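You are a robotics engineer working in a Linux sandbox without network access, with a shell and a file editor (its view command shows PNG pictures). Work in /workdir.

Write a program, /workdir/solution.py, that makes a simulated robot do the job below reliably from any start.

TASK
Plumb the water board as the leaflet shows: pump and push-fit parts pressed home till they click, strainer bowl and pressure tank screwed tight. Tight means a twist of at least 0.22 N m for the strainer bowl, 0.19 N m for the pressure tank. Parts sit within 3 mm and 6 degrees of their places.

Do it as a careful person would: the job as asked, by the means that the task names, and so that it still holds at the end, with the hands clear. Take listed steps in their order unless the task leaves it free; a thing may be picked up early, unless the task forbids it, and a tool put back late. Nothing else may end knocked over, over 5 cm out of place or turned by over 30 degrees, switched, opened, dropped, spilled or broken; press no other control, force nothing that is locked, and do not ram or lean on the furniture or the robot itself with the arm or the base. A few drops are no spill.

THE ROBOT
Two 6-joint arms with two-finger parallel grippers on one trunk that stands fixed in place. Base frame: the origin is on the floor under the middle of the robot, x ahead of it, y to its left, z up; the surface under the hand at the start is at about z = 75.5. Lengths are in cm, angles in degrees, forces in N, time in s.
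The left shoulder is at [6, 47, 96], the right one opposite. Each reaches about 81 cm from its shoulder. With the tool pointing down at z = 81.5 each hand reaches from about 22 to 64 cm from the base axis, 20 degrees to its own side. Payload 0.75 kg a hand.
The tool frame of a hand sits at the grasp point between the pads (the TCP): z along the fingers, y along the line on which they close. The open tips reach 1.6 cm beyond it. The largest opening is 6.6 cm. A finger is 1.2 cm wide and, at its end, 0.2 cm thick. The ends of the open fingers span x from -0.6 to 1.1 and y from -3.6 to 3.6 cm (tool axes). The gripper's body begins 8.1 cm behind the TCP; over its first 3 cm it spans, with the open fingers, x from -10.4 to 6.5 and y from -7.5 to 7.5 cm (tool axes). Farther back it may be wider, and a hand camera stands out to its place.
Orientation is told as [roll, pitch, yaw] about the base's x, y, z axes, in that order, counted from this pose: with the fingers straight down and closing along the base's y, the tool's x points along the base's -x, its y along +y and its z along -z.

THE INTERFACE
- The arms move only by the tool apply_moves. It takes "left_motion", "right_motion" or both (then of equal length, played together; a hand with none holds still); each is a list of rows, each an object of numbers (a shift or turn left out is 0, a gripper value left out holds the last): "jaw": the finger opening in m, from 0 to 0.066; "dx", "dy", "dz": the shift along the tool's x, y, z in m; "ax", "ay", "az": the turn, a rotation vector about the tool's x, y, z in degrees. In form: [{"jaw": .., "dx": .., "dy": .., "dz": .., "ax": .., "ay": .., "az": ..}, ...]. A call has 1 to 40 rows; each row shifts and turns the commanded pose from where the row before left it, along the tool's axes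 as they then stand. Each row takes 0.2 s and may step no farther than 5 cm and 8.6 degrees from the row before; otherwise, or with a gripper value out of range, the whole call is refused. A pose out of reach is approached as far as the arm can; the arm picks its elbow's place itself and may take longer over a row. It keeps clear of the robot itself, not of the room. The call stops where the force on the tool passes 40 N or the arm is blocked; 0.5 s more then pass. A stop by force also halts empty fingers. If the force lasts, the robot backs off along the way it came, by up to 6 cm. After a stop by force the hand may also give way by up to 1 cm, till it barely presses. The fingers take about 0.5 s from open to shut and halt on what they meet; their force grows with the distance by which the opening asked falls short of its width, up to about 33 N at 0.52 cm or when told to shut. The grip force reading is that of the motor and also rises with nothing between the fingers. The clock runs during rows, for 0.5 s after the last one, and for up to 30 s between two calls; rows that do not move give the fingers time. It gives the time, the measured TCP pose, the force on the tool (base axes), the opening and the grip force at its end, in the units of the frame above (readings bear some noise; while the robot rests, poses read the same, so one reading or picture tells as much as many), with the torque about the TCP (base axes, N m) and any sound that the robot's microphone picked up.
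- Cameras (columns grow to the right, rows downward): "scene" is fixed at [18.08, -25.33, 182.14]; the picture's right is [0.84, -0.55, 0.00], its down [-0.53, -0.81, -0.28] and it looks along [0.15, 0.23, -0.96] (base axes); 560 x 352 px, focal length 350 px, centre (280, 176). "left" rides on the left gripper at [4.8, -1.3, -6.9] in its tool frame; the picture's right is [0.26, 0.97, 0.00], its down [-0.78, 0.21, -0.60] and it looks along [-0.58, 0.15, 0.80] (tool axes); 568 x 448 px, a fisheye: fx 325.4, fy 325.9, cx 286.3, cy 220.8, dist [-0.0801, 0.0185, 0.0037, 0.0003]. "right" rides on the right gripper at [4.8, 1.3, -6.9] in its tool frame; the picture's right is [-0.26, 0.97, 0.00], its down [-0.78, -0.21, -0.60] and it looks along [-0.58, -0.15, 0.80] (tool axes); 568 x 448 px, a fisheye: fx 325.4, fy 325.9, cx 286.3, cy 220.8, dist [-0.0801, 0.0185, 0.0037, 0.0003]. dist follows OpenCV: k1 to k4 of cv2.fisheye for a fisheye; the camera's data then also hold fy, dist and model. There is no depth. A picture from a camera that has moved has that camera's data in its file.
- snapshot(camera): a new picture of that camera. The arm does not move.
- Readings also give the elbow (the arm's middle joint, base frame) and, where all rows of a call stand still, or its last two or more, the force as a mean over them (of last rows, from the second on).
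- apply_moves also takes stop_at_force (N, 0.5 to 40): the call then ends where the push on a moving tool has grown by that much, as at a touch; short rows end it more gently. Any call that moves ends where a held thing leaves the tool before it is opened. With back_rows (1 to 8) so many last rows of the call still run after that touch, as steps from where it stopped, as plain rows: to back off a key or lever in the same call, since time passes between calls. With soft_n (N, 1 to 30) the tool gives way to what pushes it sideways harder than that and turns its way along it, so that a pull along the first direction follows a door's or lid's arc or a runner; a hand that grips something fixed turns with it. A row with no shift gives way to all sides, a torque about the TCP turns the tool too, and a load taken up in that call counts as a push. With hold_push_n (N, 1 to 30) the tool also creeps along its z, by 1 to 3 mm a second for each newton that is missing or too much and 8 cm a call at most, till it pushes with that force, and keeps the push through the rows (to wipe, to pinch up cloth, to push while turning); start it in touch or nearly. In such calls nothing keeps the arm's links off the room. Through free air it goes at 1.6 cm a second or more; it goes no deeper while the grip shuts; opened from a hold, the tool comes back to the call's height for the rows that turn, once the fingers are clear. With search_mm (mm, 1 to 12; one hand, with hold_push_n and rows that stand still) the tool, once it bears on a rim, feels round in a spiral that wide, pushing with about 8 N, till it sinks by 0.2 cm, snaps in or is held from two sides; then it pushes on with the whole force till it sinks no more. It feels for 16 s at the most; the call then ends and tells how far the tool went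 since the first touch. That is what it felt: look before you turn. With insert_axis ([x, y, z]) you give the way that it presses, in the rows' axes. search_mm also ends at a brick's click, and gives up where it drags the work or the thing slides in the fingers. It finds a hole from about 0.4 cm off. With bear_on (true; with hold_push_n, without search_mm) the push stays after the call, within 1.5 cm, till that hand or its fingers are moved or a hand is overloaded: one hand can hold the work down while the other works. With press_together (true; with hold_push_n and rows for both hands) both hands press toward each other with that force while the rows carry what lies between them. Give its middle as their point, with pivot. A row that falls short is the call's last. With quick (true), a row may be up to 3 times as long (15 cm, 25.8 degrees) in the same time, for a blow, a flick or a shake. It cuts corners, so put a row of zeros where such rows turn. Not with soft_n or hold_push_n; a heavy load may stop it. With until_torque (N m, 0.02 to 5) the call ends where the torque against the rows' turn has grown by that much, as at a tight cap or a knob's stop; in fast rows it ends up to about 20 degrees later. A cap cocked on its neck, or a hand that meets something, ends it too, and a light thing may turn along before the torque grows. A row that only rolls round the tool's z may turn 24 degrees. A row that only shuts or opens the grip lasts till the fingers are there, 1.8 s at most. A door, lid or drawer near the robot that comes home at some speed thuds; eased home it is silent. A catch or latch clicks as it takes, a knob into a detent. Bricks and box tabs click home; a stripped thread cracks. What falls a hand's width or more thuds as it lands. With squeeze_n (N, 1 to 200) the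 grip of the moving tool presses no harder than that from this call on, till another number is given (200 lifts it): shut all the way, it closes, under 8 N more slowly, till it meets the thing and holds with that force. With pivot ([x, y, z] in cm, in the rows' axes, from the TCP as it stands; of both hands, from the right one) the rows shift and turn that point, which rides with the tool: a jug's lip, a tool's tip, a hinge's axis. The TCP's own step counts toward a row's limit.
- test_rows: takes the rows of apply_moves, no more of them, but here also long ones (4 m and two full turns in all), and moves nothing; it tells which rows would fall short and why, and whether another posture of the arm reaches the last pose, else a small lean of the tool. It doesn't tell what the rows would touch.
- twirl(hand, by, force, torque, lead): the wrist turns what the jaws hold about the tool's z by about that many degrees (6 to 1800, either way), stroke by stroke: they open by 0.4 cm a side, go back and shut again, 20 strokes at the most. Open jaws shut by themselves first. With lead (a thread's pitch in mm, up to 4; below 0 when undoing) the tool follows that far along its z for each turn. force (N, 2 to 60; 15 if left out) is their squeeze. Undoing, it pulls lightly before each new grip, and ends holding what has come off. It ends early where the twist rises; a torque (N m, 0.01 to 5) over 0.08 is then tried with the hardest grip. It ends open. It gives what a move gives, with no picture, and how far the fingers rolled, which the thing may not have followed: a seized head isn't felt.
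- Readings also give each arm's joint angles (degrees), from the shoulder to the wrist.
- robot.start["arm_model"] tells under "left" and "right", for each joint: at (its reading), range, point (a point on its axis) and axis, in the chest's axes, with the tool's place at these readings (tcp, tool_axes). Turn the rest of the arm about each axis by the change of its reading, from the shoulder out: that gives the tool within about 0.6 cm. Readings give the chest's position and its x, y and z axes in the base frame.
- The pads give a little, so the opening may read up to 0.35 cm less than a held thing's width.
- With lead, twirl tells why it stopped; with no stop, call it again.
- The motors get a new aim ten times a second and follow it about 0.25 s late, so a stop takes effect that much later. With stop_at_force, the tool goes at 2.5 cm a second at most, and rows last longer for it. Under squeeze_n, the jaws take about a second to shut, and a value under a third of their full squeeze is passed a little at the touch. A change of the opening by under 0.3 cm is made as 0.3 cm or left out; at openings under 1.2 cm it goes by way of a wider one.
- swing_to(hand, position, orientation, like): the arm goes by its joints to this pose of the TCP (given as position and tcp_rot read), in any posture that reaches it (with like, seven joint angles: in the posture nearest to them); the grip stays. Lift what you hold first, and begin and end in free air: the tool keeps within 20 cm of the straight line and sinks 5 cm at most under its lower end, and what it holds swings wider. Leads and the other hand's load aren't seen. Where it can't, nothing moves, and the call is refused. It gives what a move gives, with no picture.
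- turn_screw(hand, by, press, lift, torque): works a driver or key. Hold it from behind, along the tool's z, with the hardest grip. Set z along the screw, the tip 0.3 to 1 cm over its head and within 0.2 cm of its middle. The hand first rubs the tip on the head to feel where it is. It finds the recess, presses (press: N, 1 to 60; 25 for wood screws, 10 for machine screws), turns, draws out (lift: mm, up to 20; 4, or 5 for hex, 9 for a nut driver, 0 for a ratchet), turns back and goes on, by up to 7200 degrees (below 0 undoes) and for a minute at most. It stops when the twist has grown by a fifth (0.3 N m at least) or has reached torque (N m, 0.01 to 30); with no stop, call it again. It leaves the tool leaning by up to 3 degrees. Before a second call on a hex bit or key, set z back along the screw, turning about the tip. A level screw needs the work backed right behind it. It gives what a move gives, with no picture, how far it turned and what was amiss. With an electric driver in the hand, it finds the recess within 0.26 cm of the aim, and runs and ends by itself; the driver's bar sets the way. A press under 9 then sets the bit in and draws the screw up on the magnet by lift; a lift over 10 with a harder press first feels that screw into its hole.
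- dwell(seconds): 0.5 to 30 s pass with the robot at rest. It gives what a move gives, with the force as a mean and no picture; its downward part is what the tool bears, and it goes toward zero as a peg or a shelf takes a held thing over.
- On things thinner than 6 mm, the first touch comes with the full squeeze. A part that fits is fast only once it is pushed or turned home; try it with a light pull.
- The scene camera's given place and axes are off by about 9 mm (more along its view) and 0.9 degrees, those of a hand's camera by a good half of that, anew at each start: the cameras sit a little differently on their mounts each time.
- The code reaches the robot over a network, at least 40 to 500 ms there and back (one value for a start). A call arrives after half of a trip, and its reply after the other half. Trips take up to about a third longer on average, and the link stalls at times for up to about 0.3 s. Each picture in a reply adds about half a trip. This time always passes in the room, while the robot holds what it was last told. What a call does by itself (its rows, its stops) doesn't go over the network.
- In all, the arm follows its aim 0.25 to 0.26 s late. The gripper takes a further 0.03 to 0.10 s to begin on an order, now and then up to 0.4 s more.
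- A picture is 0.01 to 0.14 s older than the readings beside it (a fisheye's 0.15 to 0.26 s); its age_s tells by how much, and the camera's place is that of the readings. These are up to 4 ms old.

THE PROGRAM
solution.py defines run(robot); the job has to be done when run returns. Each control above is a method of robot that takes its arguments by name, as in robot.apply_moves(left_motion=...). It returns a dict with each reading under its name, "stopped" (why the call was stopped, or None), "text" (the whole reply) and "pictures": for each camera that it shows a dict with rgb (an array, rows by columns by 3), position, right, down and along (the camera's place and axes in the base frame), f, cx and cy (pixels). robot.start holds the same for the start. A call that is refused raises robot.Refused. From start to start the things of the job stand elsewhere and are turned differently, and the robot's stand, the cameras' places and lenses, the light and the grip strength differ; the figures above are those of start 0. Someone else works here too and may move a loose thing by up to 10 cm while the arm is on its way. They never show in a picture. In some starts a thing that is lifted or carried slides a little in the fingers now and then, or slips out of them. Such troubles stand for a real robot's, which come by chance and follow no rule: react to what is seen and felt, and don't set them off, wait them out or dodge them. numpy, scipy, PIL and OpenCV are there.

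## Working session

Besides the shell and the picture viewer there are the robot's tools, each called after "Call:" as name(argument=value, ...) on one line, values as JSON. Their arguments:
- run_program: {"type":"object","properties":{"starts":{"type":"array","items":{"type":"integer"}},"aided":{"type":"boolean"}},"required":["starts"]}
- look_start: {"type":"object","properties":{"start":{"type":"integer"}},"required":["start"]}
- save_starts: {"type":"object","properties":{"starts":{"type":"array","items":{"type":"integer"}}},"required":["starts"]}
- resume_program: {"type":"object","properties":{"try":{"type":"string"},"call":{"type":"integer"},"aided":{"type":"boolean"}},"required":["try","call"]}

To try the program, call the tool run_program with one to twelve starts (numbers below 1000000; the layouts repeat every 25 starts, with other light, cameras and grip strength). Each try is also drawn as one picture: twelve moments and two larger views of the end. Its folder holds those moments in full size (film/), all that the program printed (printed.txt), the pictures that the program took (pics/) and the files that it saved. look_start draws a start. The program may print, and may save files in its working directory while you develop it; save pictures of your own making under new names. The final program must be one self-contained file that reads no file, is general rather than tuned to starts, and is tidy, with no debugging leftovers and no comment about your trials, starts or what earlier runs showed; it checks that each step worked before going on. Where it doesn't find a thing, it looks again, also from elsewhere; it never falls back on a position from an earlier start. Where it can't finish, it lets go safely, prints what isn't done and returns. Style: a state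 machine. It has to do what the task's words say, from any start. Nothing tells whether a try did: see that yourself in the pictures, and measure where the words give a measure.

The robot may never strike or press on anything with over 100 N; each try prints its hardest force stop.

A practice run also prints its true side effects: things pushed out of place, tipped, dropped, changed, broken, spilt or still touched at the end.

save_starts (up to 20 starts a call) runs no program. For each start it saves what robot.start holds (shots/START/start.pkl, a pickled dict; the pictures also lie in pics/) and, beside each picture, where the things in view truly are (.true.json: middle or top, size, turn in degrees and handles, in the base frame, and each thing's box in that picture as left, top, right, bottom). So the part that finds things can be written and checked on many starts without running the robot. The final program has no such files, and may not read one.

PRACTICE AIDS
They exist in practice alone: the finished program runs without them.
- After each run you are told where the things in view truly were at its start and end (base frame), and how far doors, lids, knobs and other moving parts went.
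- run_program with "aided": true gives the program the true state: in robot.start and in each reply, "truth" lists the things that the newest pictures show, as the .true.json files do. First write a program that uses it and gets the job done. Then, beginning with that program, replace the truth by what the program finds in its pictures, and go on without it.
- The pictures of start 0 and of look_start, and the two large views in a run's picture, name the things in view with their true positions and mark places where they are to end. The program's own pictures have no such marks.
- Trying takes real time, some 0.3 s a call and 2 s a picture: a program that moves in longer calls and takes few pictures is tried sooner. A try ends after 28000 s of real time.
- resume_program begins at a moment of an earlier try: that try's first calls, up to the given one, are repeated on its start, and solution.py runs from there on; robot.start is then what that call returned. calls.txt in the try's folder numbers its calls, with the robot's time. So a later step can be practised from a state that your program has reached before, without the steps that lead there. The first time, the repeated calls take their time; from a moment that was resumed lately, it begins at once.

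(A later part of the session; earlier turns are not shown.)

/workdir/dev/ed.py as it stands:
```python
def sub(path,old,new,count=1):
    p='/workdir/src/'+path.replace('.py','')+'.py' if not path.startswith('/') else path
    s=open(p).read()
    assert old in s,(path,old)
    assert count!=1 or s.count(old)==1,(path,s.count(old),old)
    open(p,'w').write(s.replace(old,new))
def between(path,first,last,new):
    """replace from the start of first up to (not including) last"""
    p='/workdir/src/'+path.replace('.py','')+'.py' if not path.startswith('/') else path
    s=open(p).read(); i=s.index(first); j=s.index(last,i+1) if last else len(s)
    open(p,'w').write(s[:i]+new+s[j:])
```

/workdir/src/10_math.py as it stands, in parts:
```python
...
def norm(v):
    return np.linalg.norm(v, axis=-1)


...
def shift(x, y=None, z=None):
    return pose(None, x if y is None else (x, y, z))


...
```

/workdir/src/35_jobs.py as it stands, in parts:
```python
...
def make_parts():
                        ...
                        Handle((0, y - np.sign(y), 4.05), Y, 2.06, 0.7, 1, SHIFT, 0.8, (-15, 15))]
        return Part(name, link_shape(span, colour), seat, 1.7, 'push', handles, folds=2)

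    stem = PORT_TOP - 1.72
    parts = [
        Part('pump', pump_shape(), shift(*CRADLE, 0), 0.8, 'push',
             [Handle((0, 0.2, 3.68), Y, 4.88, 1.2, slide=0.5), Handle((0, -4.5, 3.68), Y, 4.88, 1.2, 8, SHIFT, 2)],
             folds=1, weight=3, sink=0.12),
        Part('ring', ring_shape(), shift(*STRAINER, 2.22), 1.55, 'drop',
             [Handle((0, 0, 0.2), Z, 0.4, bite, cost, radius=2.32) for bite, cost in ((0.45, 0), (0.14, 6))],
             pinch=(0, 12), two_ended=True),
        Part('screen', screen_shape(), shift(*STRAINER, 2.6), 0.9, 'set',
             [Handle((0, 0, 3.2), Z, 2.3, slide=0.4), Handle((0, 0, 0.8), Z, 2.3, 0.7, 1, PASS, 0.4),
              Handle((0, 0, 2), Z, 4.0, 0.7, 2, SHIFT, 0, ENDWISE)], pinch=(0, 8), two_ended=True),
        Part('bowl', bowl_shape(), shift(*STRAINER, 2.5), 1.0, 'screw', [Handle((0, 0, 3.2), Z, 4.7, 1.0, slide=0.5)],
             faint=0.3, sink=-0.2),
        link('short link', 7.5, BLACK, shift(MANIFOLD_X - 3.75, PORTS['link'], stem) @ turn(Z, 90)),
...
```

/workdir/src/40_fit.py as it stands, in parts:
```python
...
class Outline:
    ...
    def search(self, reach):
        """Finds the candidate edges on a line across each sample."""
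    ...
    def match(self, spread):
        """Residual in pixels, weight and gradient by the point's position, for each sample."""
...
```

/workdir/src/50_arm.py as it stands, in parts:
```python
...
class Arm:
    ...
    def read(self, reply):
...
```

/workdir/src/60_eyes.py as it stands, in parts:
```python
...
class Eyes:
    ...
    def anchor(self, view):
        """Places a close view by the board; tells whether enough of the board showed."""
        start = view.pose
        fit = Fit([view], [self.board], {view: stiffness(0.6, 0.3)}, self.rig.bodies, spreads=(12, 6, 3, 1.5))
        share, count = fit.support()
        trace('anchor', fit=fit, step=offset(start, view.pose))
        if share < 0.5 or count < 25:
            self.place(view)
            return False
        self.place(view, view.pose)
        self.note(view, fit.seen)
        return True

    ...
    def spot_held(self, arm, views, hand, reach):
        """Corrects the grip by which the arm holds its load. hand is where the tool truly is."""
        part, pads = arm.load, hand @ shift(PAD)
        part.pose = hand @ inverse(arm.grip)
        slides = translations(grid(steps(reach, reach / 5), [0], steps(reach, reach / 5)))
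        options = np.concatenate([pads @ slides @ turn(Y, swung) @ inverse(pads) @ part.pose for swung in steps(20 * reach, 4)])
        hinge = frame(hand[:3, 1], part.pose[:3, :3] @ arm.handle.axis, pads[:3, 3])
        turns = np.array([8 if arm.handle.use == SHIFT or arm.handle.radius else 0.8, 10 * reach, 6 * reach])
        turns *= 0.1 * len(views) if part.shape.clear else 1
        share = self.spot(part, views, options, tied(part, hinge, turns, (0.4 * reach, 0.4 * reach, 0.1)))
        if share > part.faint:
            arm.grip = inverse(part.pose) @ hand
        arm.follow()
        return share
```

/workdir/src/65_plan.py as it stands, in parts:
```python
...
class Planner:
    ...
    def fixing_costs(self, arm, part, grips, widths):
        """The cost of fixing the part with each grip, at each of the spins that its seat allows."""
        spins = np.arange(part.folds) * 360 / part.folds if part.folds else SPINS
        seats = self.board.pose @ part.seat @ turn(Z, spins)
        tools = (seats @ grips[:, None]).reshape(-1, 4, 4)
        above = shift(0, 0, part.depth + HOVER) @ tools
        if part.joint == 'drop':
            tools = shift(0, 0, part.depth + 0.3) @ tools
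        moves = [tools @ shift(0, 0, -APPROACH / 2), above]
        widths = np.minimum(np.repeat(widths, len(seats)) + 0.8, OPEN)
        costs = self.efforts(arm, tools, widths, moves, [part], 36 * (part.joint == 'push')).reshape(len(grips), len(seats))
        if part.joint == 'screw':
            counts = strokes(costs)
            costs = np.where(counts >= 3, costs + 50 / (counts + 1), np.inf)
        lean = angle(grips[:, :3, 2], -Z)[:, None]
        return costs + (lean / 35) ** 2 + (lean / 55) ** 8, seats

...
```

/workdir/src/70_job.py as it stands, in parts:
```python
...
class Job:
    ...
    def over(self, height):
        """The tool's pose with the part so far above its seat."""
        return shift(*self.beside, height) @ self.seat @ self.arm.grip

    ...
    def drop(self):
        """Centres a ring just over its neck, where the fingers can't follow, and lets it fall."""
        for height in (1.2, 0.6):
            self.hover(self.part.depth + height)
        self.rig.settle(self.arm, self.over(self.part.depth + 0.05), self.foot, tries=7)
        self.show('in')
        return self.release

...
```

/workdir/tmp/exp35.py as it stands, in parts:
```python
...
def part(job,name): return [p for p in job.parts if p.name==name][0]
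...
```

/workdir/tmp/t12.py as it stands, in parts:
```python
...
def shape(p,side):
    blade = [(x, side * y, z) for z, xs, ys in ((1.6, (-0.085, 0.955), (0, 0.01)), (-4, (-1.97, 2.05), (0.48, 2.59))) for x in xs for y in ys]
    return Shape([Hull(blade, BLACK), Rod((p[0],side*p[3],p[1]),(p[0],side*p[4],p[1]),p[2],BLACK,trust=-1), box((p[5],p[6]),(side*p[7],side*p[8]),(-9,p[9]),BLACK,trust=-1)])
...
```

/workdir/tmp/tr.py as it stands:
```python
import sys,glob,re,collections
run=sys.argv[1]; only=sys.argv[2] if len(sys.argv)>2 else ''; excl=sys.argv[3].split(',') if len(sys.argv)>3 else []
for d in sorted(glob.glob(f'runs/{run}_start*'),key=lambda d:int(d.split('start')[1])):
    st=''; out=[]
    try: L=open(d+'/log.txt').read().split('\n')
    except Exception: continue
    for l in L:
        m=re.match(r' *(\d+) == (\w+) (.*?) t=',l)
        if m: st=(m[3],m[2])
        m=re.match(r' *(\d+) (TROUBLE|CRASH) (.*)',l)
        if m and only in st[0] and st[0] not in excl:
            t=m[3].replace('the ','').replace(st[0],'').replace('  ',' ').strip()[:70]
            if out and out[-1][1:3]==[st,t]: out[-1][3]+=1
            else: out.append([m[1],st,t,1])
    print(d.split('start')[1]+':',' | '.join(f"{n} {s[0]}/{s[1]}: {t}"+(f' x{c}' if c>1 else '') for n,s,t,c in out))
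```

```bash
cd /workdir && grep -E "^11(2[5-9]|3[0-7]) " runs/038_start17/log.txt | cut -c1-170; grep -E "^11(3[0-7]) " runs/038_start17/moves.txt | cut -c1-110; grep -E "^\[113[2-5]" runs/038_start17/aims.txt
```

```text
1125 anchor share=0.58 n=80 step=[-0.08 0.30 -0.30 0.09 0.06 -0.00] pic=36
1125 anchor share=0.48 n=171 step=[0.17 0.14 0.21 -0.08 -0.08 -0.05] pic=37
1125 spot share=0.83 n=58 step=[0.34 0.63 -0.05 -0.04 0.03 -0.00] pic=38 err=[-0.22 -0.35 -0.27] tilt 1.3/9
1126 settle miss=[-0.12 -0.06 0.07] tilt=0.51 strain=[0.12 0.94 0.37 0.37 -0.02 -0.63] trim=[0.01 -0.90 0.59 0.10 -0.27 -0.04]
1127 settle miss=[-0.04 -0.03 0.20] tilt=0.27 strain=[0.11 0.76 0.25 0.15 0.45 -0.25] trim=[0.01 -0.90 0.59 0.13 -0.18 -0.08]
1128 settle miss=[0.06 -0.02 -0.00] tilt=0.59 strain=[-0.14 0.77 -0.30 0.12 0.15 -0.24] trim=[0.01 -0.90 0.59 0.14 -0.23 -0.11]
1129 settle miss=[0.01 -0.02 -0.01] tilt=0.53 strain=[-0.11 0.74 -0.19 0.11 -0.38 -0.20] trim=[0.01 -0.90 0.59 0.16 -0.28 -0.12]
1129 over 1 h=1.29 xy=[0.10 -0.04] tilt=[0.11 0.46 -0.23] F=[-10.40 5.00 3.70] T=[0.08 0.25 -0.19] w=2.32 s=snap
1130 sink left=0.16 strain=[0.01 0.95 0.02 -0.10 0.42 0.00]
1131 sink left=0.06 strain=[0.00 1.12 -0.09 -0.10 0.39 -0.00]
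1132 sink left=-0.10 strain=[0.00 1.08 -0.11 0.01 0.30 -0.00]
1132 touch h=0.60 xy=[-0.04 0.06] tilt=[0.45 0.96 -0.08] F=[-10.70 4.20 5.10] T=[-0.17 -0.26 0.19] w=2.32 s=
1133 dipped h=0.19 xy=[0.01 0.03] tilt=[0.03 0.23 -0.06] F=[10.40 -4.60 3.10] T=[0.06 0.30 -0.15] w=2.32 s=
1133 == settle_in screen t=209.00 cpu=12.20 real=07:18:27
1133 in h=0.19 xy=[0.01 0.03] tilt=[0.03 0.23 -0.06] F=[10.40 -4.60 3.10] T=[0.06 0.30 -0.15] w=2.32 s=
1133 == release screen t=209.00 cpu=12.20 real=07:18:27
1137 anchor share=0.63 n=106 step=[-0.25 0.08 -0.18 0.05 0.05 -0.01] pic=39
1137 anchor share=0.47 n=163 step=[0.11 0.05 0.20 -0.03 -0.08 -0.08] pic=40
1137 spot share=0.24 n=19 step=[20.45 -3.82 0.68 0.76 2.05 0.42] pic=41 err=[9.48 4.66 5.19] tilt 20.8/90
1137 rests h=0.42 xy=[0.76 2.05] tilt=[20.45 -3.82 0.68] F=[-3.00 -0.50 -7.60] T=[-0.11 -0.28 0.17] w=3.40 s=
1137 TROUBLE the screen does not lie in its seat 
1137 == recover screen t=212.80 cpu=12.48 real=07:18:40
1130 left 4 t205.2 [46.23, 16.39, 82.25] F[-0.5, 0.5, 3.7] T[-0.06, -0.11, 0.12] w2.32 g5.9 None {"left joints
1131 left 2 t206.3 [46.14, 16.43, 82.15] F[3.0, -1.6, 4.9] T[0.08, 0.25, -0.13] w2.32 g6.6 None {"left joints 
1132 left 2 t207.5 [46.07, 16.49, 81.99] F[-10.7, 4.2, 5.1] T[-0.17, -0.26, 0.19] w2.32 g6.4 None {"left joint
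1133 left 4 t209.0 [46.06, 16.48, 81.58] F[10.4, -4.6, 3.1] T[0.06, 0.3, -0.15] w2.32 g4.2 None {"left joints 
1134 left 2 t210.3 [46.07, 16.6, 81.45] F[8.5, -3.8, 0.3] T[-0.03, 0.3, -0.11] w3.4 g0.1 None {"left joints al
1135 left 9 t212.8 [46.58, 18.22, 83.6] F[-3.0, -0.5, -7.6] T[-0.11, -0.28, 0.17] w3.4 g0.2 None {"left joints
[1132, "left", 2, [26.614, 38.615, 81.706, 31.972, 62.436, 66.381], [26.6, 39.8, 0.0, 81.4, 31.8, 62.5, 66.5], [46.07, 16.49, 81.99], "screen", true, "sink", "dip", "step", false]
[1133, "left", 4, [26.732, 37.182, 83.415, 32.266, 60.376, 65.203], [26.6, 39.8, 0.0, 82.4, 32.4, 61.1, 65.3], [46.06, 16.48, 81.58], "screen", true, "bear", "dip", "step", false]
[1134, "left", 2, [26.732, 37.182, 83.415, 32.266, 60.376, 65.203], [26.6, 39.8, 0.0, 82.6, 32.0, 60.7, 65.2], [46.07, 16.6, 81.45], "", true, "grip", "let_go", "release", false]
[1135, "left", 9, [24.561, 33.521, 81.956, 30.753, 64.493, 66.026], [24.7, 37.5, 0.0, 82.3, 30.8, 64.2, 66.0], [46.58, 18.22, 83.6], "", true, "move", "line", "let_go", false]
```

```bash
cd /workdir && grep -E "^11(1[3-9]|2[0-5]) spot" runs/038_start17/log.txt | cut -c1-170; python3 - <<'EOF'
import cv2,numpy as np
a=cv2.imread('runs/038_start17/fits/038.jpg'); b=cv2.imread('runs/038_start17/fits/035.jpg')
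print(a.shape,b.shape)
cv2.imwrite('tmp/a.png',np.vstack([a[100:600,:852],b[100:600,:852]]) if a.shape[1]<900 or b.shape[1]<900 else np.vstack([a[100:600],b[100:600]]))
EOF
```

```text
1115 spot share=0.81 n=62 step=[-3.88 -5.97 -6.57 0.39 -0.36 -0.29] pic=32 err=[0.20 -0.51 -0.22] tilt 6.1/1
1120 spot share=0.85 n=59 step=[-0.62 2.20 -2.45 -0.15 -0.06 0.01] pic=35 err=[-0.15 -0.39 -0.14] tilt 2.3/7
1125 spot share=0.83 n=58 step=[0.34 0.63 -0.05 -0.04 0.03 -0.00] pic=38 err=[-0.22 -0.35 -0.27] tilt 1.3/9
(672, 852, 3) (672, 852, 3)
```

View /workdir/tmp/a.png

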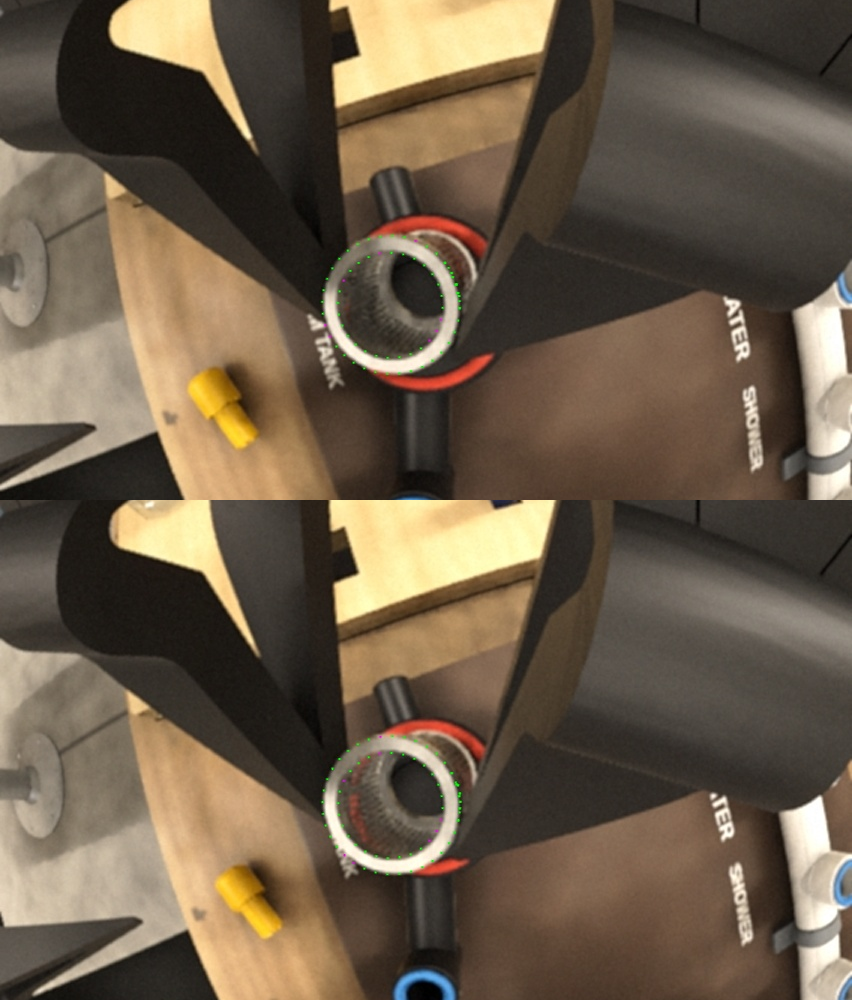

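```bash
cd /workdir && cat > tmp/an.py <<'EOF'
import glob,re,collections,numpy as np
A=[]; T=collections.defaultdict(list)
for d in glob.glob('runs/03[4-8]_start*'):
    try: L=open(d+'/log.txt').read().split('\n')
    except: continue
    st=('','')
    for l in L:
        m=re.match(r' *\d+ == (\w+) (.*?) t=',l)
        if m: st=(m[1],m[2].split()[-1])
        m=re.search(r'anchor share=(\S+) n=(\d+) step=\[(.*?)\]',l)
        if m: s=np.array(m[3].split(),float); A.append((float(m[1]),int(m[2]),np.linalg.norm(s[:3]),np.linalg.norm(s[3:])))
        m=re.search(r' spot share=(\S+) n=(\d+) .*err=\[(.*?)\] tilt (\S+)/(\S+)',l)
        if m and st[0] in('inspect','dip','drop') and float(m[1])>.35 and float(m[5])<25: T[st[1],st[0]].append((abs(float(m[4])-float(m[5])),float(m[5]),np.linalg.norm(np.array(m[3].split(),float)[:2])))
A=np.array(A); print(len(A))
for lo,hi in ((0,.3),(.3,.4),(.4,.45),(.45,.5),(.5,.6),(.6,.7),(.7,1.1)):
    k=(A[:,0]>=lo)&(A[:,0]<hi)
    if k.any(): print(lo,hi,k.sum(),'n',np.percentile(A[k,1],[10,50,90]),'rot',np.percentile(A[k,2],[50,90,100]).round(2),'pos',np.percentile(A[k,3],[50,90,100]).round(2))
for k in sorted(T):
    v=np.array(T[k]); print(k,len(v),'tilt err',np.percentile(v[:,0],[50,80,95]).round(1),'true tilt',np.percentile(v[:,1],[50,80,95]).round(1),'xy',np.percentile(v[:,2],[50,90]).round(2))
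EOF
python3 tmp/an.py
```

```text
1081
0 0.3 6 n [0. 0. 8.] rot [0.   0.34 0.68] pos [0.  0.1 0.2]
0.3 0.4 8 n [ 16.7 132.5 185.6] rot [0.18 1.06 1.18] pos [0.19 0.48 0.61]
0.4 0.45 6 n [ 19.   90.5 100.5] rot [0.29 0.63 0.77] pos [0.12 0.17 0.18]
0.45 0.5 38 n [134.7 162.5 175. ] rot [0.28 0.46 0.71] pos [0.12 0.18 0.47]
0.5 0.6 145 n [ 95.6 184.  264. ] rot [0.29 0.53 1.4 ] pos [0.15 0.25 0.44]
0.6 0.7 225 n [107.2 186.  276. ] rot [0.28 0.72 1.33] pos [0.13 0.28 0.49]
0.7 1.1 653 n [ 85.2 163.  256.8] rot [0.26 0.49 1.11] pos [0.11 0.23 0.46]
('bowl', 'dip') 11 tilt err [5.  8.  8.6] true tilt [ 8. 10. 10.] xy [0.57 0.76]
('bowl', 'inspect') 20 tilt err [3.6 4.9 9.2] true tilt [0.  3.  4.1] xy [0.44 1.15]
('gauge', 'inspect') 11 tilt err [0.3 3.1 6.7] true tilt [1.  1.  1.5] xy [0.34 0.78]
('link', 'inspect') 28 tilt err [0.8 1.7 5. ] true tilt [ 2.  3. 14.] xy [0.3  0.66]
('pump', 'dip') 29 tilt err [0.4 0.6 1.3] true tilt [0.  1.  4.6] xy [0.48 0.77]
('pump', 'inspect') 35 tilt err [0.5 0.9 1.8] true tilt [ 1.   8.  11.6] xy [0.38 0.88]
('ring', 'drop') 16 tilt err [0.4 0.6 0.8] true tilt [1. 1. 1.] xy [0.37 0.92]
('ring', 'inspect') 6 tilt err [0.4 0.7 1.2] true tilt [1. 2. 2.] xy [0.26 0.45]
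('riser', 'inspect') 41 tilt err [0.5 0.9 2.5] true tilt [1. 1. 3.] xy [0.38 0.88]
('screen', 'dip') 9 tilt err [0.6 3.  7.1] true tilt [1.  1.  5.8] xy [0.36 0.91]
('screen', 'inspect') 21 tilt err [0.7 1.  5.1] true tilt [0. 1. 2.] xy [0.31 0.87]
('stop', 'inspect') 3 tilt err [1.2 1.9 2.2] true tilt [ 1.  10.  14.5] xy [0.25 0.37]
('tank', 'dip') 7 tilt err [0.6 0.7 0.8] true tilt [0. 1. 1.] xy [0.23 0.79]
('tank', 'inspect') 17 tilt err [0.6 0.8 2. ] true tilt [ 2.   5.6 18.6] xy [0.32 1.04]
('valve', 'inspect') 32 tilt err [0.5 1.  1.6] true tilt [1. 1. 1.] xy [0.38 0.73]
```

```bash
cd /workdir && cat > tmp/e5.py <<'EOF'
import sys; sys.path.insert(0,'dev')
from ed import *
sub('60_eyes',"turns *= 0.1 * len(views) if part.shape.clear else 1","turns *= len(views) * (0.1 if part.shape.clear else 0.5)")
sub('60_eyes',"if share < 0.5 or count < 25:","if share < 0.35 or share * count < 14:")
sub('35_jobs',"2.22), 1.55, 'drop'","2.22), 1.7, 'drop'")
sub('65_plan',"shift(0, 0, part.depth + 0.3) @ tools","shift(0, 0, part.depth + 0.5) @ tools")
sub('70_job',"self.over(self.part.depth + 0.05), self.foot, tries=7","self.over(self.part.depth), self.foot, tries=7")
EOF
python3 tmp/e5.py && python3 -c "
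import sys; sys.path.insert(0,'dev'); import exp"
```

```text
(no output)
```

Call:
run_program(starts=[12,14,15,17,22], aided=true)

```text
start 12: the program ran to its end; ended at 303 s after 200 calls; force stops 0; side effects: none; picture: runs/039_start12/film.png
truly, at the start (base frame, cm): sealing ring middle [42.8, 34.2, 77.2], turned -86.0 degrees; strainer screen middle [54.2, 50.9, 76.0], turned -127.0 degrees; water pump middle [31.1, -33.1, 77.2], turned -88.0 degrees; strainer bowl middle [35.5, 37.2, 78.6], turned -86.0 degrees; long link pipe middle [43.5, -32.5, 77.0], turned -90.0 degrees; short link pipe middle [60.0, -12.1, 75.0], turned 167.0 degrees; pressure tank middle [56.0, -27.7, 79.0], turned -153.0 degrees; pressure gauge middle [29.8, 8.4, 76.4], turned 127.0 degrees; blanking stop middle [56.9, 20.6, 74.9], turned 111.0 degrees; riser pipe middle [51.1, 29.1, 77.5], turned -86.0 degrees; riser pipe middle [50.4, 39.4, 77.5], turned -86.0 degrees; riser pipe middle [50.8, 34.3, 77.5], turned -86.0 degrees; blue-handled stop valve middle [58.1, 34.8, 79.0], turned -86.0 degrees; red-handled stop valve middle [58.5, 29.6, 79.0], turned -86.0 degrees; green-handled stop valve middle [57.8, 39.9, 79.0], turned -86.0 degrees; parts board middle [47.3, 34.0, 75.9], turned -86.0 degrees
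truly, at the end (base frame, cm): sealing ring middle [36.1, 16.0, 78.0], turned -128.0 degrees; strainer screen middle [36.0, 16.0, 80.2], turned -180.0 degrees; water pump middle [31.1, -33.1, 77.2], turned -88.0 degrees; strainer bowl middle [36.0, 16.0, 80.6], turned -175.0 degrees; long link pipe middle [43.5, -32.5, 77.0], turned -90.0 degrees; short link pipe middle [60.0, -12.1, 75.0], turned 167.0 degrees; pressure tank middle [56.0, -27.7, 79.0], turned -153.0 degrees; pressure gauge middle [29.8, 8.4, 76.4], turned 127.0 degrees; blanking stop middle [56.9, 20.6, 74.9], turned 111.0 degrees; riser pipe middle [51.1, 29.1, 77.5], turned -86.0 degrees; riser pipe middle [50.4, 39.4, 77.5], turned -86.0 degrees; riser pipe middle [50.8, 34.3, 77.5], turned -86.0 degrees; blue-handled stop valve middle [58.1, 34.8, 79.0], turned -86.0 degrees; red-handled stop valve middle [58.5, 29.6, 79.0], turned -86.0 degrees; green-handled stop valve middle [57.8, 39.9, 79.0], turned -86.0 degrees; parts board middle [47.3, 34.0, 75.9], turned -86.0 degrees

start 14: the program ran to its end; ended at 53 s after 40 calls; force stops 0; side effects: none; picture: runs/039_start14/film.png
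truly, at the start (base frame, cm): sealing ring middle [41.9, 36.3, 77.2], turned -88.0 degrees; strainer screen middle [31.5, 17.8, 76.0], turned -6.0 degrees; water pump middle [35.2, -34.1, 77.2], turned 146.0 degrees; strainer bowl middle [34.7, 39.5, 78.6], turned -88.0 degrees; long link pipe middle [52.9, -30.8, 77.0], turned -83.0 degrees; short link pipe middle [68.1, 10.4, 75.0], turned 171.0 degrees; pressure tank middle [72.4, -32.9, 76.8], turned -7.0 degrees; pressure gauge middle [31.6, 26.0, 76.4], turned -55.0 degrees; blanking stop middle [71.5, 31.5, 74.9], turned -119.0 degrees; riser pipe middle [50.1, 30.9, 77.5], turned -88.0 degrees; riser pipe middle [49.7, 41.2, 77.5], turned -88.0 degrees; riser pipe middle [49.9, 36.1, 77.5], turned -88.0 degrees; blue-handled stop valve middle [57.2, 36.3, 79.0], turned -88.0 degrees; red-handled stop valve middle [57.4, 31.1, 79.0], turned -88.0 degrees; green-handled stop valve middle [57.0, 41.5, 79.0], turned -88.0 degrees; parts board middle [46.4, 35.9, 75.9], turned -88.0 degrees
truly, at the end (base frame, cm): sealing ring middle [41.9, 36.3, 77.2], turned -88.0 degrees; strainer screen middle [31.5, 17.8, 76.0], turned -6.0 degrees; water pump middle [43.5, 1.7, 78.7], turned -90.0 degrees; strainer bowl middle [34.7, 39.5, 78.6], turned -88.0 degrees; long link pipe middle [52.9, -30.8, 77.0], turned -83.0 degrees; short link pipe middle [68.1, 10.4, 75.0], turned 171.0 degrees; pressure tank middle [72.4, -32.9, 76.8], turned -7.0 degrees; pressure gauge middle [31.6, 26.0, 76.4], turned -55.0 degrees; blanking stop middle [71.5, 31.5, 74.9], turned -119.0 degrees; riser pipe middle [50.1, 30.9, 77.5], turned -88.0 degrees; riser pipe middle [49.7, 41.2, 77.5], turned -88.0 degrees; riser pipe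 middle [49.9, 36.1, 77.5], turned -88.0 degrees; blue-handled stop valve middle [57.2, 36.3, 79.0], turned -88.0 degrees; red-handled stop valve middle [57.4, 31.1, 79.0], turned -88.0 degrees; green-handled stop valve middle [57.0, 41.5, 79.0], turned -88.0 degrees; parts board middle [46.4, 35.9, 75.9], turned -88.0 degrees

start 15: the program ran to its end; ended at 345 s after 213 calls; force stops 0; side effects: none; picture: runs/039_start15/film.png
truly, at the start (base frame, cm): sealing ring middle [43.6, 33.2, 77.2], turned -88.0 degrees; strainer screen middle [30.3, -13.9, 76.0], turned -129.0 degrees; water pump middle [35.6, -36.1, 77.2], turned -83.0 degrees; strainer bowl middle [36.5, 36.5, 78.6], turned -88.0 degrees; long link pipe middle [50.4, -39.1, 77.0], turned -72.0 degrees; short link pipe middle [66.6, -18.8, 75.0], turned -115.0 degrees; pressure tank middle [71.1, -38.6, 76.8], turned -7.0 degrees; pressure gauge middle [65.7, 15.4, 76.4], turned -69.0 degrees; blanking stop middle [76.0, 42.0, 74.9], turned 165.0 degrees; riser pipe middle [51.8, 27.7, 77.5], turned -88.0 degrees; riser pipe middle [51.5, 38.1, 77.5], turned -88.0 degrees; riser pipe middle [51.6, 32.9, 77.5], turned -88.0 degrees; blue-handled stop valve middle [59.0, 33.1, 79.0], turned -88.0 degrees; red-handled stop valve middle [59.1, 27.9, 79.0], turned -88.0 degrees; green-handled stop valve middle [58.8, 38.3, 79.0], turned -88.0 degrees; parts board middle [48.1, 32.8, 75.9], turned -88.0 degrees
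truly, at the end (base frame, cm): sealing ring middle [41.0, 15.9, 78.0], turned -130.0 degrees; strainer screen middle [41.0, 16.0, 80.2], turned -105.0 degrees; water pump middle [35.6, -36.1, 77.2], turned -83.0 degrees; strainer bowl middle [41.0, 16.0, 80.6], turned -174.0 degrees; long link pipe middle [50.4, -39.1, 77.0], turned -72.0 degrees; short link pipe middle [66.6, -18.8, 75.0], turned -115.0 degrees; pressure tank middle [71.1, -38.6, 76.8], turned -7.0 degrees; pressure gauge middle [65.7, 15.4, 76.4], turned -69.0 degrees; blanking stop middle [76.0, 42.0, 74.9], turned 165.0 degrees; riser pipe middle [51.8, 27.7, 77.5], turned -88.0 degrees; riser pipe middle [51.5, 38.1, 77.5], turned -88.0 degrees; riser pipe middle [51.6, 32.9, 77.5], turned -88.0 degrees; blue-handled stop valve middle [59.0, 33.1, 79.0], turned -88.0 degrees; red-handled stop valve middle [59.1, 27.9, 79.0], turned -88.0 degrees; green-handled stop valve middle [58.8, 38.3, 79.0], turned -88.0 degrees; parts board middle [48.1, 32.8, 75.9], turned -88.0 degrees

start 17: the program ran to its end; ended at 292 s after 195 calls; force stops 0; side effects: none; picture: runs/039_start17/film.png
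truly, at the start (base frame, cm): sealing ring middle [45.2, 32.5, 77.2], turned -92.0 degrees; strainer screen middle [69.0, 12.7, 76.0], turned 162.0 degrees; water pump middle [40.7, -36.7, 77.2], turned -94.0 degrees; strainer bowl middle [38.3, 36.2, 78.6], turned -92.0 degrees; long link pipe middle [40.1, -21.6, 75.0], turned -31.0 degrees; short link pipe middle [70.8, -16.0, 75.0], turned 9.0 degrees; pressure tank middle [77.6, -34.3, 76.8], turned 15.0 degrees; pressure gauge middle [51.1, 45.3, 76.4], turned 164.0 degrees; blanking stop middle [36.8, 14.1, 74.9], turned -69.0 degrees; riser pipe middle [53.0, 26.5, 77.5], turned -92.0 degrees; riser pipe middle [53.3, 36.9, 77.5], turned -92.0 degrees; riser pipe middle [53.2, 31.7, 77.5], turned -92.0 degrees; blue-handled stop valve middle [60.5, 31.5, 79.0], turned -92.0 degrees; red-handled stop valve middle [60.4, 26.3, 79.0], turned -92.0 degrees; green-handled stop valve middle [60.7, 36.7, 79.0], turned -92.0 degrees; parts board middle [49.7, 31.8, 75.9], turned -92.0 degrees
truly, at the end (base frame, cm): sealing ring middle [46.0, 16.0, 78.0], turned -136.0 degrees; strainer screen middle [46.0, 16.0, 80.2], turned 68.0 degrees; water pump middle [40.7, -36.7, 77.2], turned -94.0 degrees; strainer bowl middle [46.0, 16.0, 80.6], turned -171.0 degrees; long link pipe middle [40.1, -21.6, 75.0], turned -31.0 degrees; short link pipe middle [70.8, -16.0, 75.0], turned 9.0 degrees; pressure tank middle [77.6, -34.3, 76.8], turned 15.0 degrees; pressure gauge middle [51.1, 45.3, 76.4], turned 164.0 degrees; blanking stop middle [36.8, 14.1, 74.9], turned -69.0 degrees; riser pipe middle [53.0, 26.5, 77.5], turned -92.0 degrees; riser pipe middle [53.3, 36.9, 77.5], turned -92.0 degrees; riser pipe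 middle [53.2, 31.7, 77.5], turned -92.0 degrees; blue-handled stop valve middle [60.5, 31.5, 79.0], turned -92.0 degrees; red-handled stop valve middle [60.4, 26.3, 79.0], turned -92.0 degrees; green-handled stop valve middle [60.7, 36.7, 79.0], turned -92.0 degrees; parts board middle [49.7, 31.8, 75.9], turned -92.0 degrees

start 22: the program ran to its end; ended at 163 s after 99 calls; force stops 12, the hardest at 48 N; side effects: water pump is still touched; picture: runs/039_start22/film.png
truly, at the start (base frame, cm): sealing ring middle [43.0, 38.0, 77.2], turned -90.0 degrees; strainer screen middle [64.3, 21.9, 76.0], turned -146.0 degrees; water pump middle [35.4, -31.7, 77.2], turned 174.0 degrees; strainer bowl middle [36.0, 41.5, 78.6], turned -90.0 degrees; long link pipe middle [35.9, -17.1, 75.0], turned -28.0 degrees; short link pipe middle [64.9, -15.1, 75.0], turned 26.0 degrees; pressure tank middle [67.2, -29.8, 76.8], turned -5.0 degrees; pressure gauge middle [39.1, 54.2, 76.4], turned -74.0 degrees; blanking stop middle [62.8, 16.1, 74.9], turned -39.0 degrees; riser pipe middle [51.0, 32.3, 77.5], turned -90.0 degrees; riser pipe middle [51.0, 42.7, 77.5], turned -90.0 degrees; riser pipe middle [51.0, 37.5, 77.5], turned -90.0 degrees; blue-handled stop valve middle [58.3, 37.5, 79.0], turned -90.0 degrees; red-handled stop valve middle [58.3, 32.3, 79.0], turned -90.0 degrees; green-handled stop valve middle [58.3, 42.7, 79.0], turned -90.0 degrees; parts board middle [47.5, 37.5, 75.9], turned -90.0 degrees
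truly, at the end (base frame, cm): sealing ring middle [43.0, 38.0, 77.2], turned -90.0 degrees; strainer screen middle [64.3, 21.9, 76.0], turned -146.0 degrees; water pump middle [43.6, -4.2, 80.0], turned -97.0 degrees; strainer bowl middle [36.0, 41.5, 78.6], turned -90.0 degrees; long link pipe middle [35.9, -17.1, 75.0], turned -28.0 degrees; short link pipe middle [64.9, -15.1, 75.0], turned 26.0 degrees; pressure tank middle [67.2, -29.8, 76.8], turned -5.0 degrees; pressure gauge middle [39.1, 54.2, 76.4], turned -74.0 degrees; blanking stop middle [62.8, 16.1, 74.9], turned -39.0 degrees; riser pipe middle [51.0, 32.3, 77.5], turned -90.0 degrees; riser pipe middle [51.0, 42.7, 77.5], turned -90.0 degrees; riser pipe middle [51.0, 37.5, 77.5], turned -90.0 degrees; blue-handled stop valve middle [58.3, 37.5, 79.0], turned -90.0 degrees; red-handled stop valve middle [58.3, 32.3, 79.0], turned -90.0 degrees; green-handled stop valve middle [58.3, 42.7, 79.0], turned -90.0 degrees; parts board middle [54.5, -27.5, 75.1], turned -90.0 degrees
```

```bash
cd /workdir && python3 tmp/tr.py 039; python3 tmp/pt.py 039 '[22]' pump 34 'gripped|way|over|touch|dipped|seen|drawn|F\d+|TROUBLE|the'; for s in 12 15 17; do echo -- $s; grep -c "over " runs/039_start$s/log.txt; grep curve runs/039_start$s/log.txt | sed -E 's/^[0-9]+ curve //; s/\.[0-9]+ T=/ /; s/ s=$//; s/xy=//; s/\b0\././g; s/yaw=//; s/\.00 s6=/ /; s/w=//' | tail -14 | paste -sd'|'; done
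```

```text
12: 
14: 
15: 1037 screen/pick: is not in its place
17: 
22: 1042 pump/press: did not click x3 | 1092 pump/dip: something is in way of right arm
--- 22
1011 gripped  width=4.82 wanted=4.88 lean=22.27 tilt=21.86 q=37,18,132,-41,32,82
1013 way fix 2.92 lean=22.33 w=4.82
1026 over 1 h=1.08 [.09 .10] t-.1,-.1 F-5,-7,-2 Tz0.09 w=4.82
1030 touch h=.65 [.13 -.13] t-.2,-.1 F6,7,6 Tz0.16 w=4.82
1031 dipped h=.38 [.10 -.08] t0.2,-.3 F2,1,3 Tz0.03 w=4.80
1033 seen h=.35 [-.21 -.10] t0.4,-.4 F2,1,3 Tz0.03 w=4.80
1035 F9 h=.25 [.02 -.10] t-.2,.0 F-9,-13,8 Tz0.08 w=4.80
1036 F16 h=.19 [.07 -.11] t0.0,-.2 F12,13,21 Tz0.28 w=4.80
1037 F22 h=.19 [.08 -.14] t0.0,-.2 F9,8,24 Tz0.13 w=4.80
1038 F28 h=.16 [.11 -.15] t0.0,-.3 F11,11,28 Tz0.14 w=4.80
1039 the in row 5 : limit at 40
1039 F35 h=-.18 [.10 -.15] t-.3,-.6 F2,4,1 Tz0.09 w=4.69
1040 the in row 4 : limit at 40
1040 F42 h=-.18 [.11 -.15] t-.4,-.6 F2,3,1 Tz0.09 w=4.69
1041 the in row 4 : limit at 40
1041 F50 h=-.18 [.11 -.15] t-.4,-.4 F3,3,2 Tz0.00 w=4.69
1042 TROUBLE the pump did not click
1047 dipped h=-.16 [.49 -.19] t-.6,-.2 F3,0,15 Tz0.27 w=4.69
1049 seen h=-.14 [.13 -.18] t-.6,-.3 F3,0,15 Tz0.27 w=4.69
1051 F9 h=-.14 [.40 -.15] t-.4,-.2 F-6,-8,21 Tz0.00 w=4.69
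1052 F16 h=-.14 [.41 -.17] t-.4,-.2 F-7,-10,27 Tz0.06 w=4.69
1053 F22 h=-.14 [.43 -.19] t-.4,-.2 F3,1,34 Tz0.06 w=4.69
1054 the in row 4 : limit at 40
1054 F28 h=-.16 [.37 -.12] t-.3,-.1 F0,0,3 Tz0.01 w=4.69
1055 the in row 4 : limit at 46
1055 F35 h=-.16 [.40 -.11] t0.0,-.4 F-1,0,1 Tz0.00 w=4.69
1056 the in row 4 : limit at 44
1056 F42 h=-.16 [.41 -.12] t-.1,-.5 F2,3,0 Tz0.06 w=4.69
1057 the in row 5 : limit at 47
1057 F50 h=-.16 [.41 -.12] t-.0,-.5 F2,2,1 Tz0.00 w=4.69
1058 TROUBLE the pump did not click
1063 dipped h=-.18 [.42 -.16] t0.1,-.4 F6,5,9 Tz0.10 w=4.69
1065 seen h=-.18 [.13 -.18] t0.0,-.4 F6,5,9 Tz0.10 w=4.69
1067 F9 h=-.14 [.41 -.14] t0.2,-.4 F-0,-2,14 Tz0.07 w=4.69
-- 12
2
940 1.89 [-.10 .14] 4.49 -170 -7.02|941 1.80 [-.12 .12] 4.49 -171 -7.08|941 1.82 [-.11 .13] 4.49 -171 -7.06|944 1.32 [-.04 .06] 4.55 -172 -4.80|948 1.00 [.07 -.03] 4.58 -172 -4.28|951 1.37 [.12 -.08] 4.61 -173 -5.08|953 1.32 [.18 -.16] 4.61 -173 -5.03|956 1.27 [.24 -.26] 4.61 -174 -4.88|960 .94 [.28 -.41] 4.58 -174 -3.66|967 .37 [.26 -.46] 4.52 -174 -1.38|973 .70 [.17 -.25] 4.52 -174 -2.74|976 1.11 [.14 -.17] 4.52 -174 -4.74|980 1.00 [.10 -.16] 4.58 -175 -4.27|984 1.02 [.10 -.21] 4.61 -175 -4.42
-- 15
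3
955 1.07 [-.12 .03] 4.56 -169 -4.08|959 1.01 [-.15 .07] 4.62 -169 -3.94|962 1.13 [-.20 .14] 4.62 -170 -4.40|966 .85 [-.28 .30] 4.59 -170 -3.29|973 .27 [-.25 .42] 4.56 -170 -1.32|979 .48 [-.13 .22] 4.52 -170 -2.21|983 .98 [-.07 .11] 4.52 -171 -4.02|986 1.04 [-.03 .06] 4.56 -171 -4.00|989 1.30 [-.04 -.01] 4.59 -172 -5.12|992 1.31 [-.05 .08] 4.62 -172 -4.80|994 1.39 [-.07 .16] 4.62 -173 -4.98|997 1.44 [-.04 .23] 4.62 -173 -5.16|1000 1.19 [-.02 .37] 4.62 -174 -4.10|1004 .89 [.02 .52] 4.56 -174 -3.74
-- 17
2
951 1.10 [-.28 .24] 4.56 -166 -4.23|955 1.06 [-.30 .27] 4.60 -167 -4.08|958 1.18 [-.31 .34] 4.64 -167 -4.34|962 1.05 [-.35 .45] 4.60 -167 -4.10|964 1.48 [-.39 .54] 4.60 -168 -5.79|971 .41 [-.37 .63] 4.52 -168 -1.57|976 .60 [-.22 .45] 4.52 -168 -2.27|980 1.10 [-.18 .39] 4.52 -169 -3.95|984 1.12 [-.10 .31] 4.56 -169 -4.45|987 1.10 [-.12 .35] 4.60 -169 -4.39|991 1.05 [-.09 .44] 4.64 -170 -4.28|996 1.06 [-.07 .62] 4.60 -170 -3.25|1000 .88 [-.00 .76] 4.56 -170 -3.61|1006 .43 [.06 .67] 4.52 -171 -1.86
```

```bash
cd /workdir && grep -E "^10(3[0-9]|4[0-9]|6[0-5]) spot" runs/039_start22/log.txt | cut -c1-170;  grep -E "^10(3[1-9]|4[0-2]) " runs/039_start22/moves.txt | sed -E 's/\{"right joints[^]]*\]//; s/the force on the tool.*//' | cut -c1-170; grep -E " (F[0-9]+|seen|dipped) " runs/039_start14/log.txt | cut -c1-150; grep curve runs/039_start12/log.txt | sed -E 's/^[0-9]+ curve //; s/\.[0-9]+ T=/ /; s/ xy=.*yaw=/ /; s/\b0\././g; s/\.00 s6=.*//' | sed -n '8,26p' | paste -sd'|'; ls runs/039_start22/fits | tail -3
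```

```text
1033 spot share=0.40 n=100 step=[-0.92 6.71 0.99 -0.44 -0.04 0.31] pic=12 err=[0.66 -0.23 0.04] tilt 6.3/7
1033 spot share=0.42 n=104 step=[-0.92 6.83 1.08 -0.44 -0.04 0.30] pic=13 err=[0.66 -0.22 0.03] tilt 6.4/7
1046 spot share=0.34 n=35 step=[0.48 5.27 0.05 -0.44 0.09 0.61] pic=16 err=[0.83 -0.26 0.07] tilt 5.1/11
1046 spot share=0.39 n=38 step=[0.38 9.18 0.28 -0.71 0.29 0.63] pic=17 err=[0.77 -0.05 0.06] tilt 9.0/11
1049 spot share=0.33 n=31 step=[0.21 -0.44 -0.00 -0.06 -0.00 0.64] pic=20 err=[0.89 -0.27 0.10] tilt 0.8/11
1049 spot share=0.36 n=35 step=[0.12 7.49 0.10 -0.58 -0.05 0.66] pic=21 err=[0.81 -0.32 0.09] tilt 7.2/11
1062 spot share=0.32 n=30 step=[-0.22 5.43 0.06 -0.44 0.15 0.62] pic=24 err=[0.73 -0.10 0.03] tilt 4.7/11
1062 spot share=0.35 n=35 step=[-0.25 2.07 0.03 -0.22 0.04 0.64] pic=25 err=[0.76 -0.20 0.06] tilt 1.4/11
1065 spot share=0.33 n=31 step=[-0.43 2.12 -0.03 -0.23 0.00 0.64] pic=28 err=[0.76 -0.27 0.06] tilt 1.8/11
1065 spot share=0.33 n=31 step=[-0.51 4.53 0.05 -0.38 0.09 0.64] pic=29 err=[0.74 -0.18 0.05] tilt 4.2/11
1031 right 2 t45.6 [43.8, 0.78, 79.93] F[1.9, 1.2, 2.9] T[0.33, -0.13, 0.03] w4.8 g32.2 None }
1034 left 19 t52.2 [34.98, 41.87, 107.12] F[9.6, -3.1, 3.5] T[0.06, -0.18, -0.02] w6.6 g0.0 None {"left joints allow a turn about the tool's z of": [170.0, -170.0]}
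1035 right 4 t53.7 [43.76, 0.82, 79.85] F[-9.0, -13.0, 8.5] T[0.52, -0.01, 0.08] w4.8 g32.5 None }
1036 right 6 t55.7 [43.79, 0.78, 79.79] F[12.0, 13.3, 21.2] T[-0.34, 0.61, 0.28] w4.8 g32.6 None }
1037 right 4 t57.3 [43.81, 0.76, 79.78] F[8.9, 8.0, 24.2] T[-0.19, 0.64, 0.13] w4.8 g32.2 None }
1038 right 4 t58.9 [43.83, 0.74, 79.76] F[11.3, 11.0, 28.4] T[-0.23, 0.48, 0.14] w4.8 g32.4 None }
1039 right 5 t61.1 [43.81, 0.77, 79.4] F[1.8, 3.7, 1.0] T[-0.05, 0.38, 0.09] w4.69 g28.8 stopped in row 5 (right hand): 
1040 right 4 t62.7 [43.82, 0.77, 79.4] F[1.7, 2.9, 1.4] T[-0.06, 0.42, 0.09] w4.69 g28.4 stopped in row 4 (right hand): 
1041 right 4 t64.5 [43.83, 0.77, 79.4] F[3.1, 3.1, 2.3] T[-0.07, 0.25, 0.0] w4.69 g29.0 stopped in row 4 (right hand): 
1042 right 2 t65.7 [43.86, 0.78, 79.41] F[-13.6, -15.4, -1.6] T[0.31, -0.15, -0.09] w4.69 g29.0 None , 'stops so far': '3, the hardest at 40 N'}
1032 dipped h=0.34 xy=[-0.01 0.06] tilt=[0.32 -0.10 -0.06] F=[6.10 7.70 0.70] T=[-0.16 0.00 -0.01] w=4.80 s=
1034 seen h=0.23 xy=[-0.06 -0.00] tilt=[-0.21 0.43 0.37] F=[6.10 7.70 0.70] T=[-0.16 0.00 -0.01] w=4.80 s=
1036 F9 h=0.16 xy=[0.03 0.19] tilt=[0.50 -0.09 0.17] F=[4.90 6.30 10.20] T=[0.01 0.45 0.34] w=4.80 s=
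1037 F16 h=0.05 xy=[0.03 0.20] tilt=[0.40 -0.37 0.17] F=[6.60 6.20 12.00] T=[-0.15 0.64 0.54] w=4.80 s=snap
850 .10 -101|858 .10 -109|866 .13 -116|873 .09 -124|881 .05 -132|889 .14 -140|897 .07 -148|904 .12 -155|909 .72 -160|914 .84 -161|919 .72 -162|926 .44 -162|931 .84 -162|934 1.34 -164|935 1.58 -166|937 1.69 -167|937 1.80 -168|938 1.85 -168|939 1.78 -169
033.jpg
034.jpg
035.jpg
```

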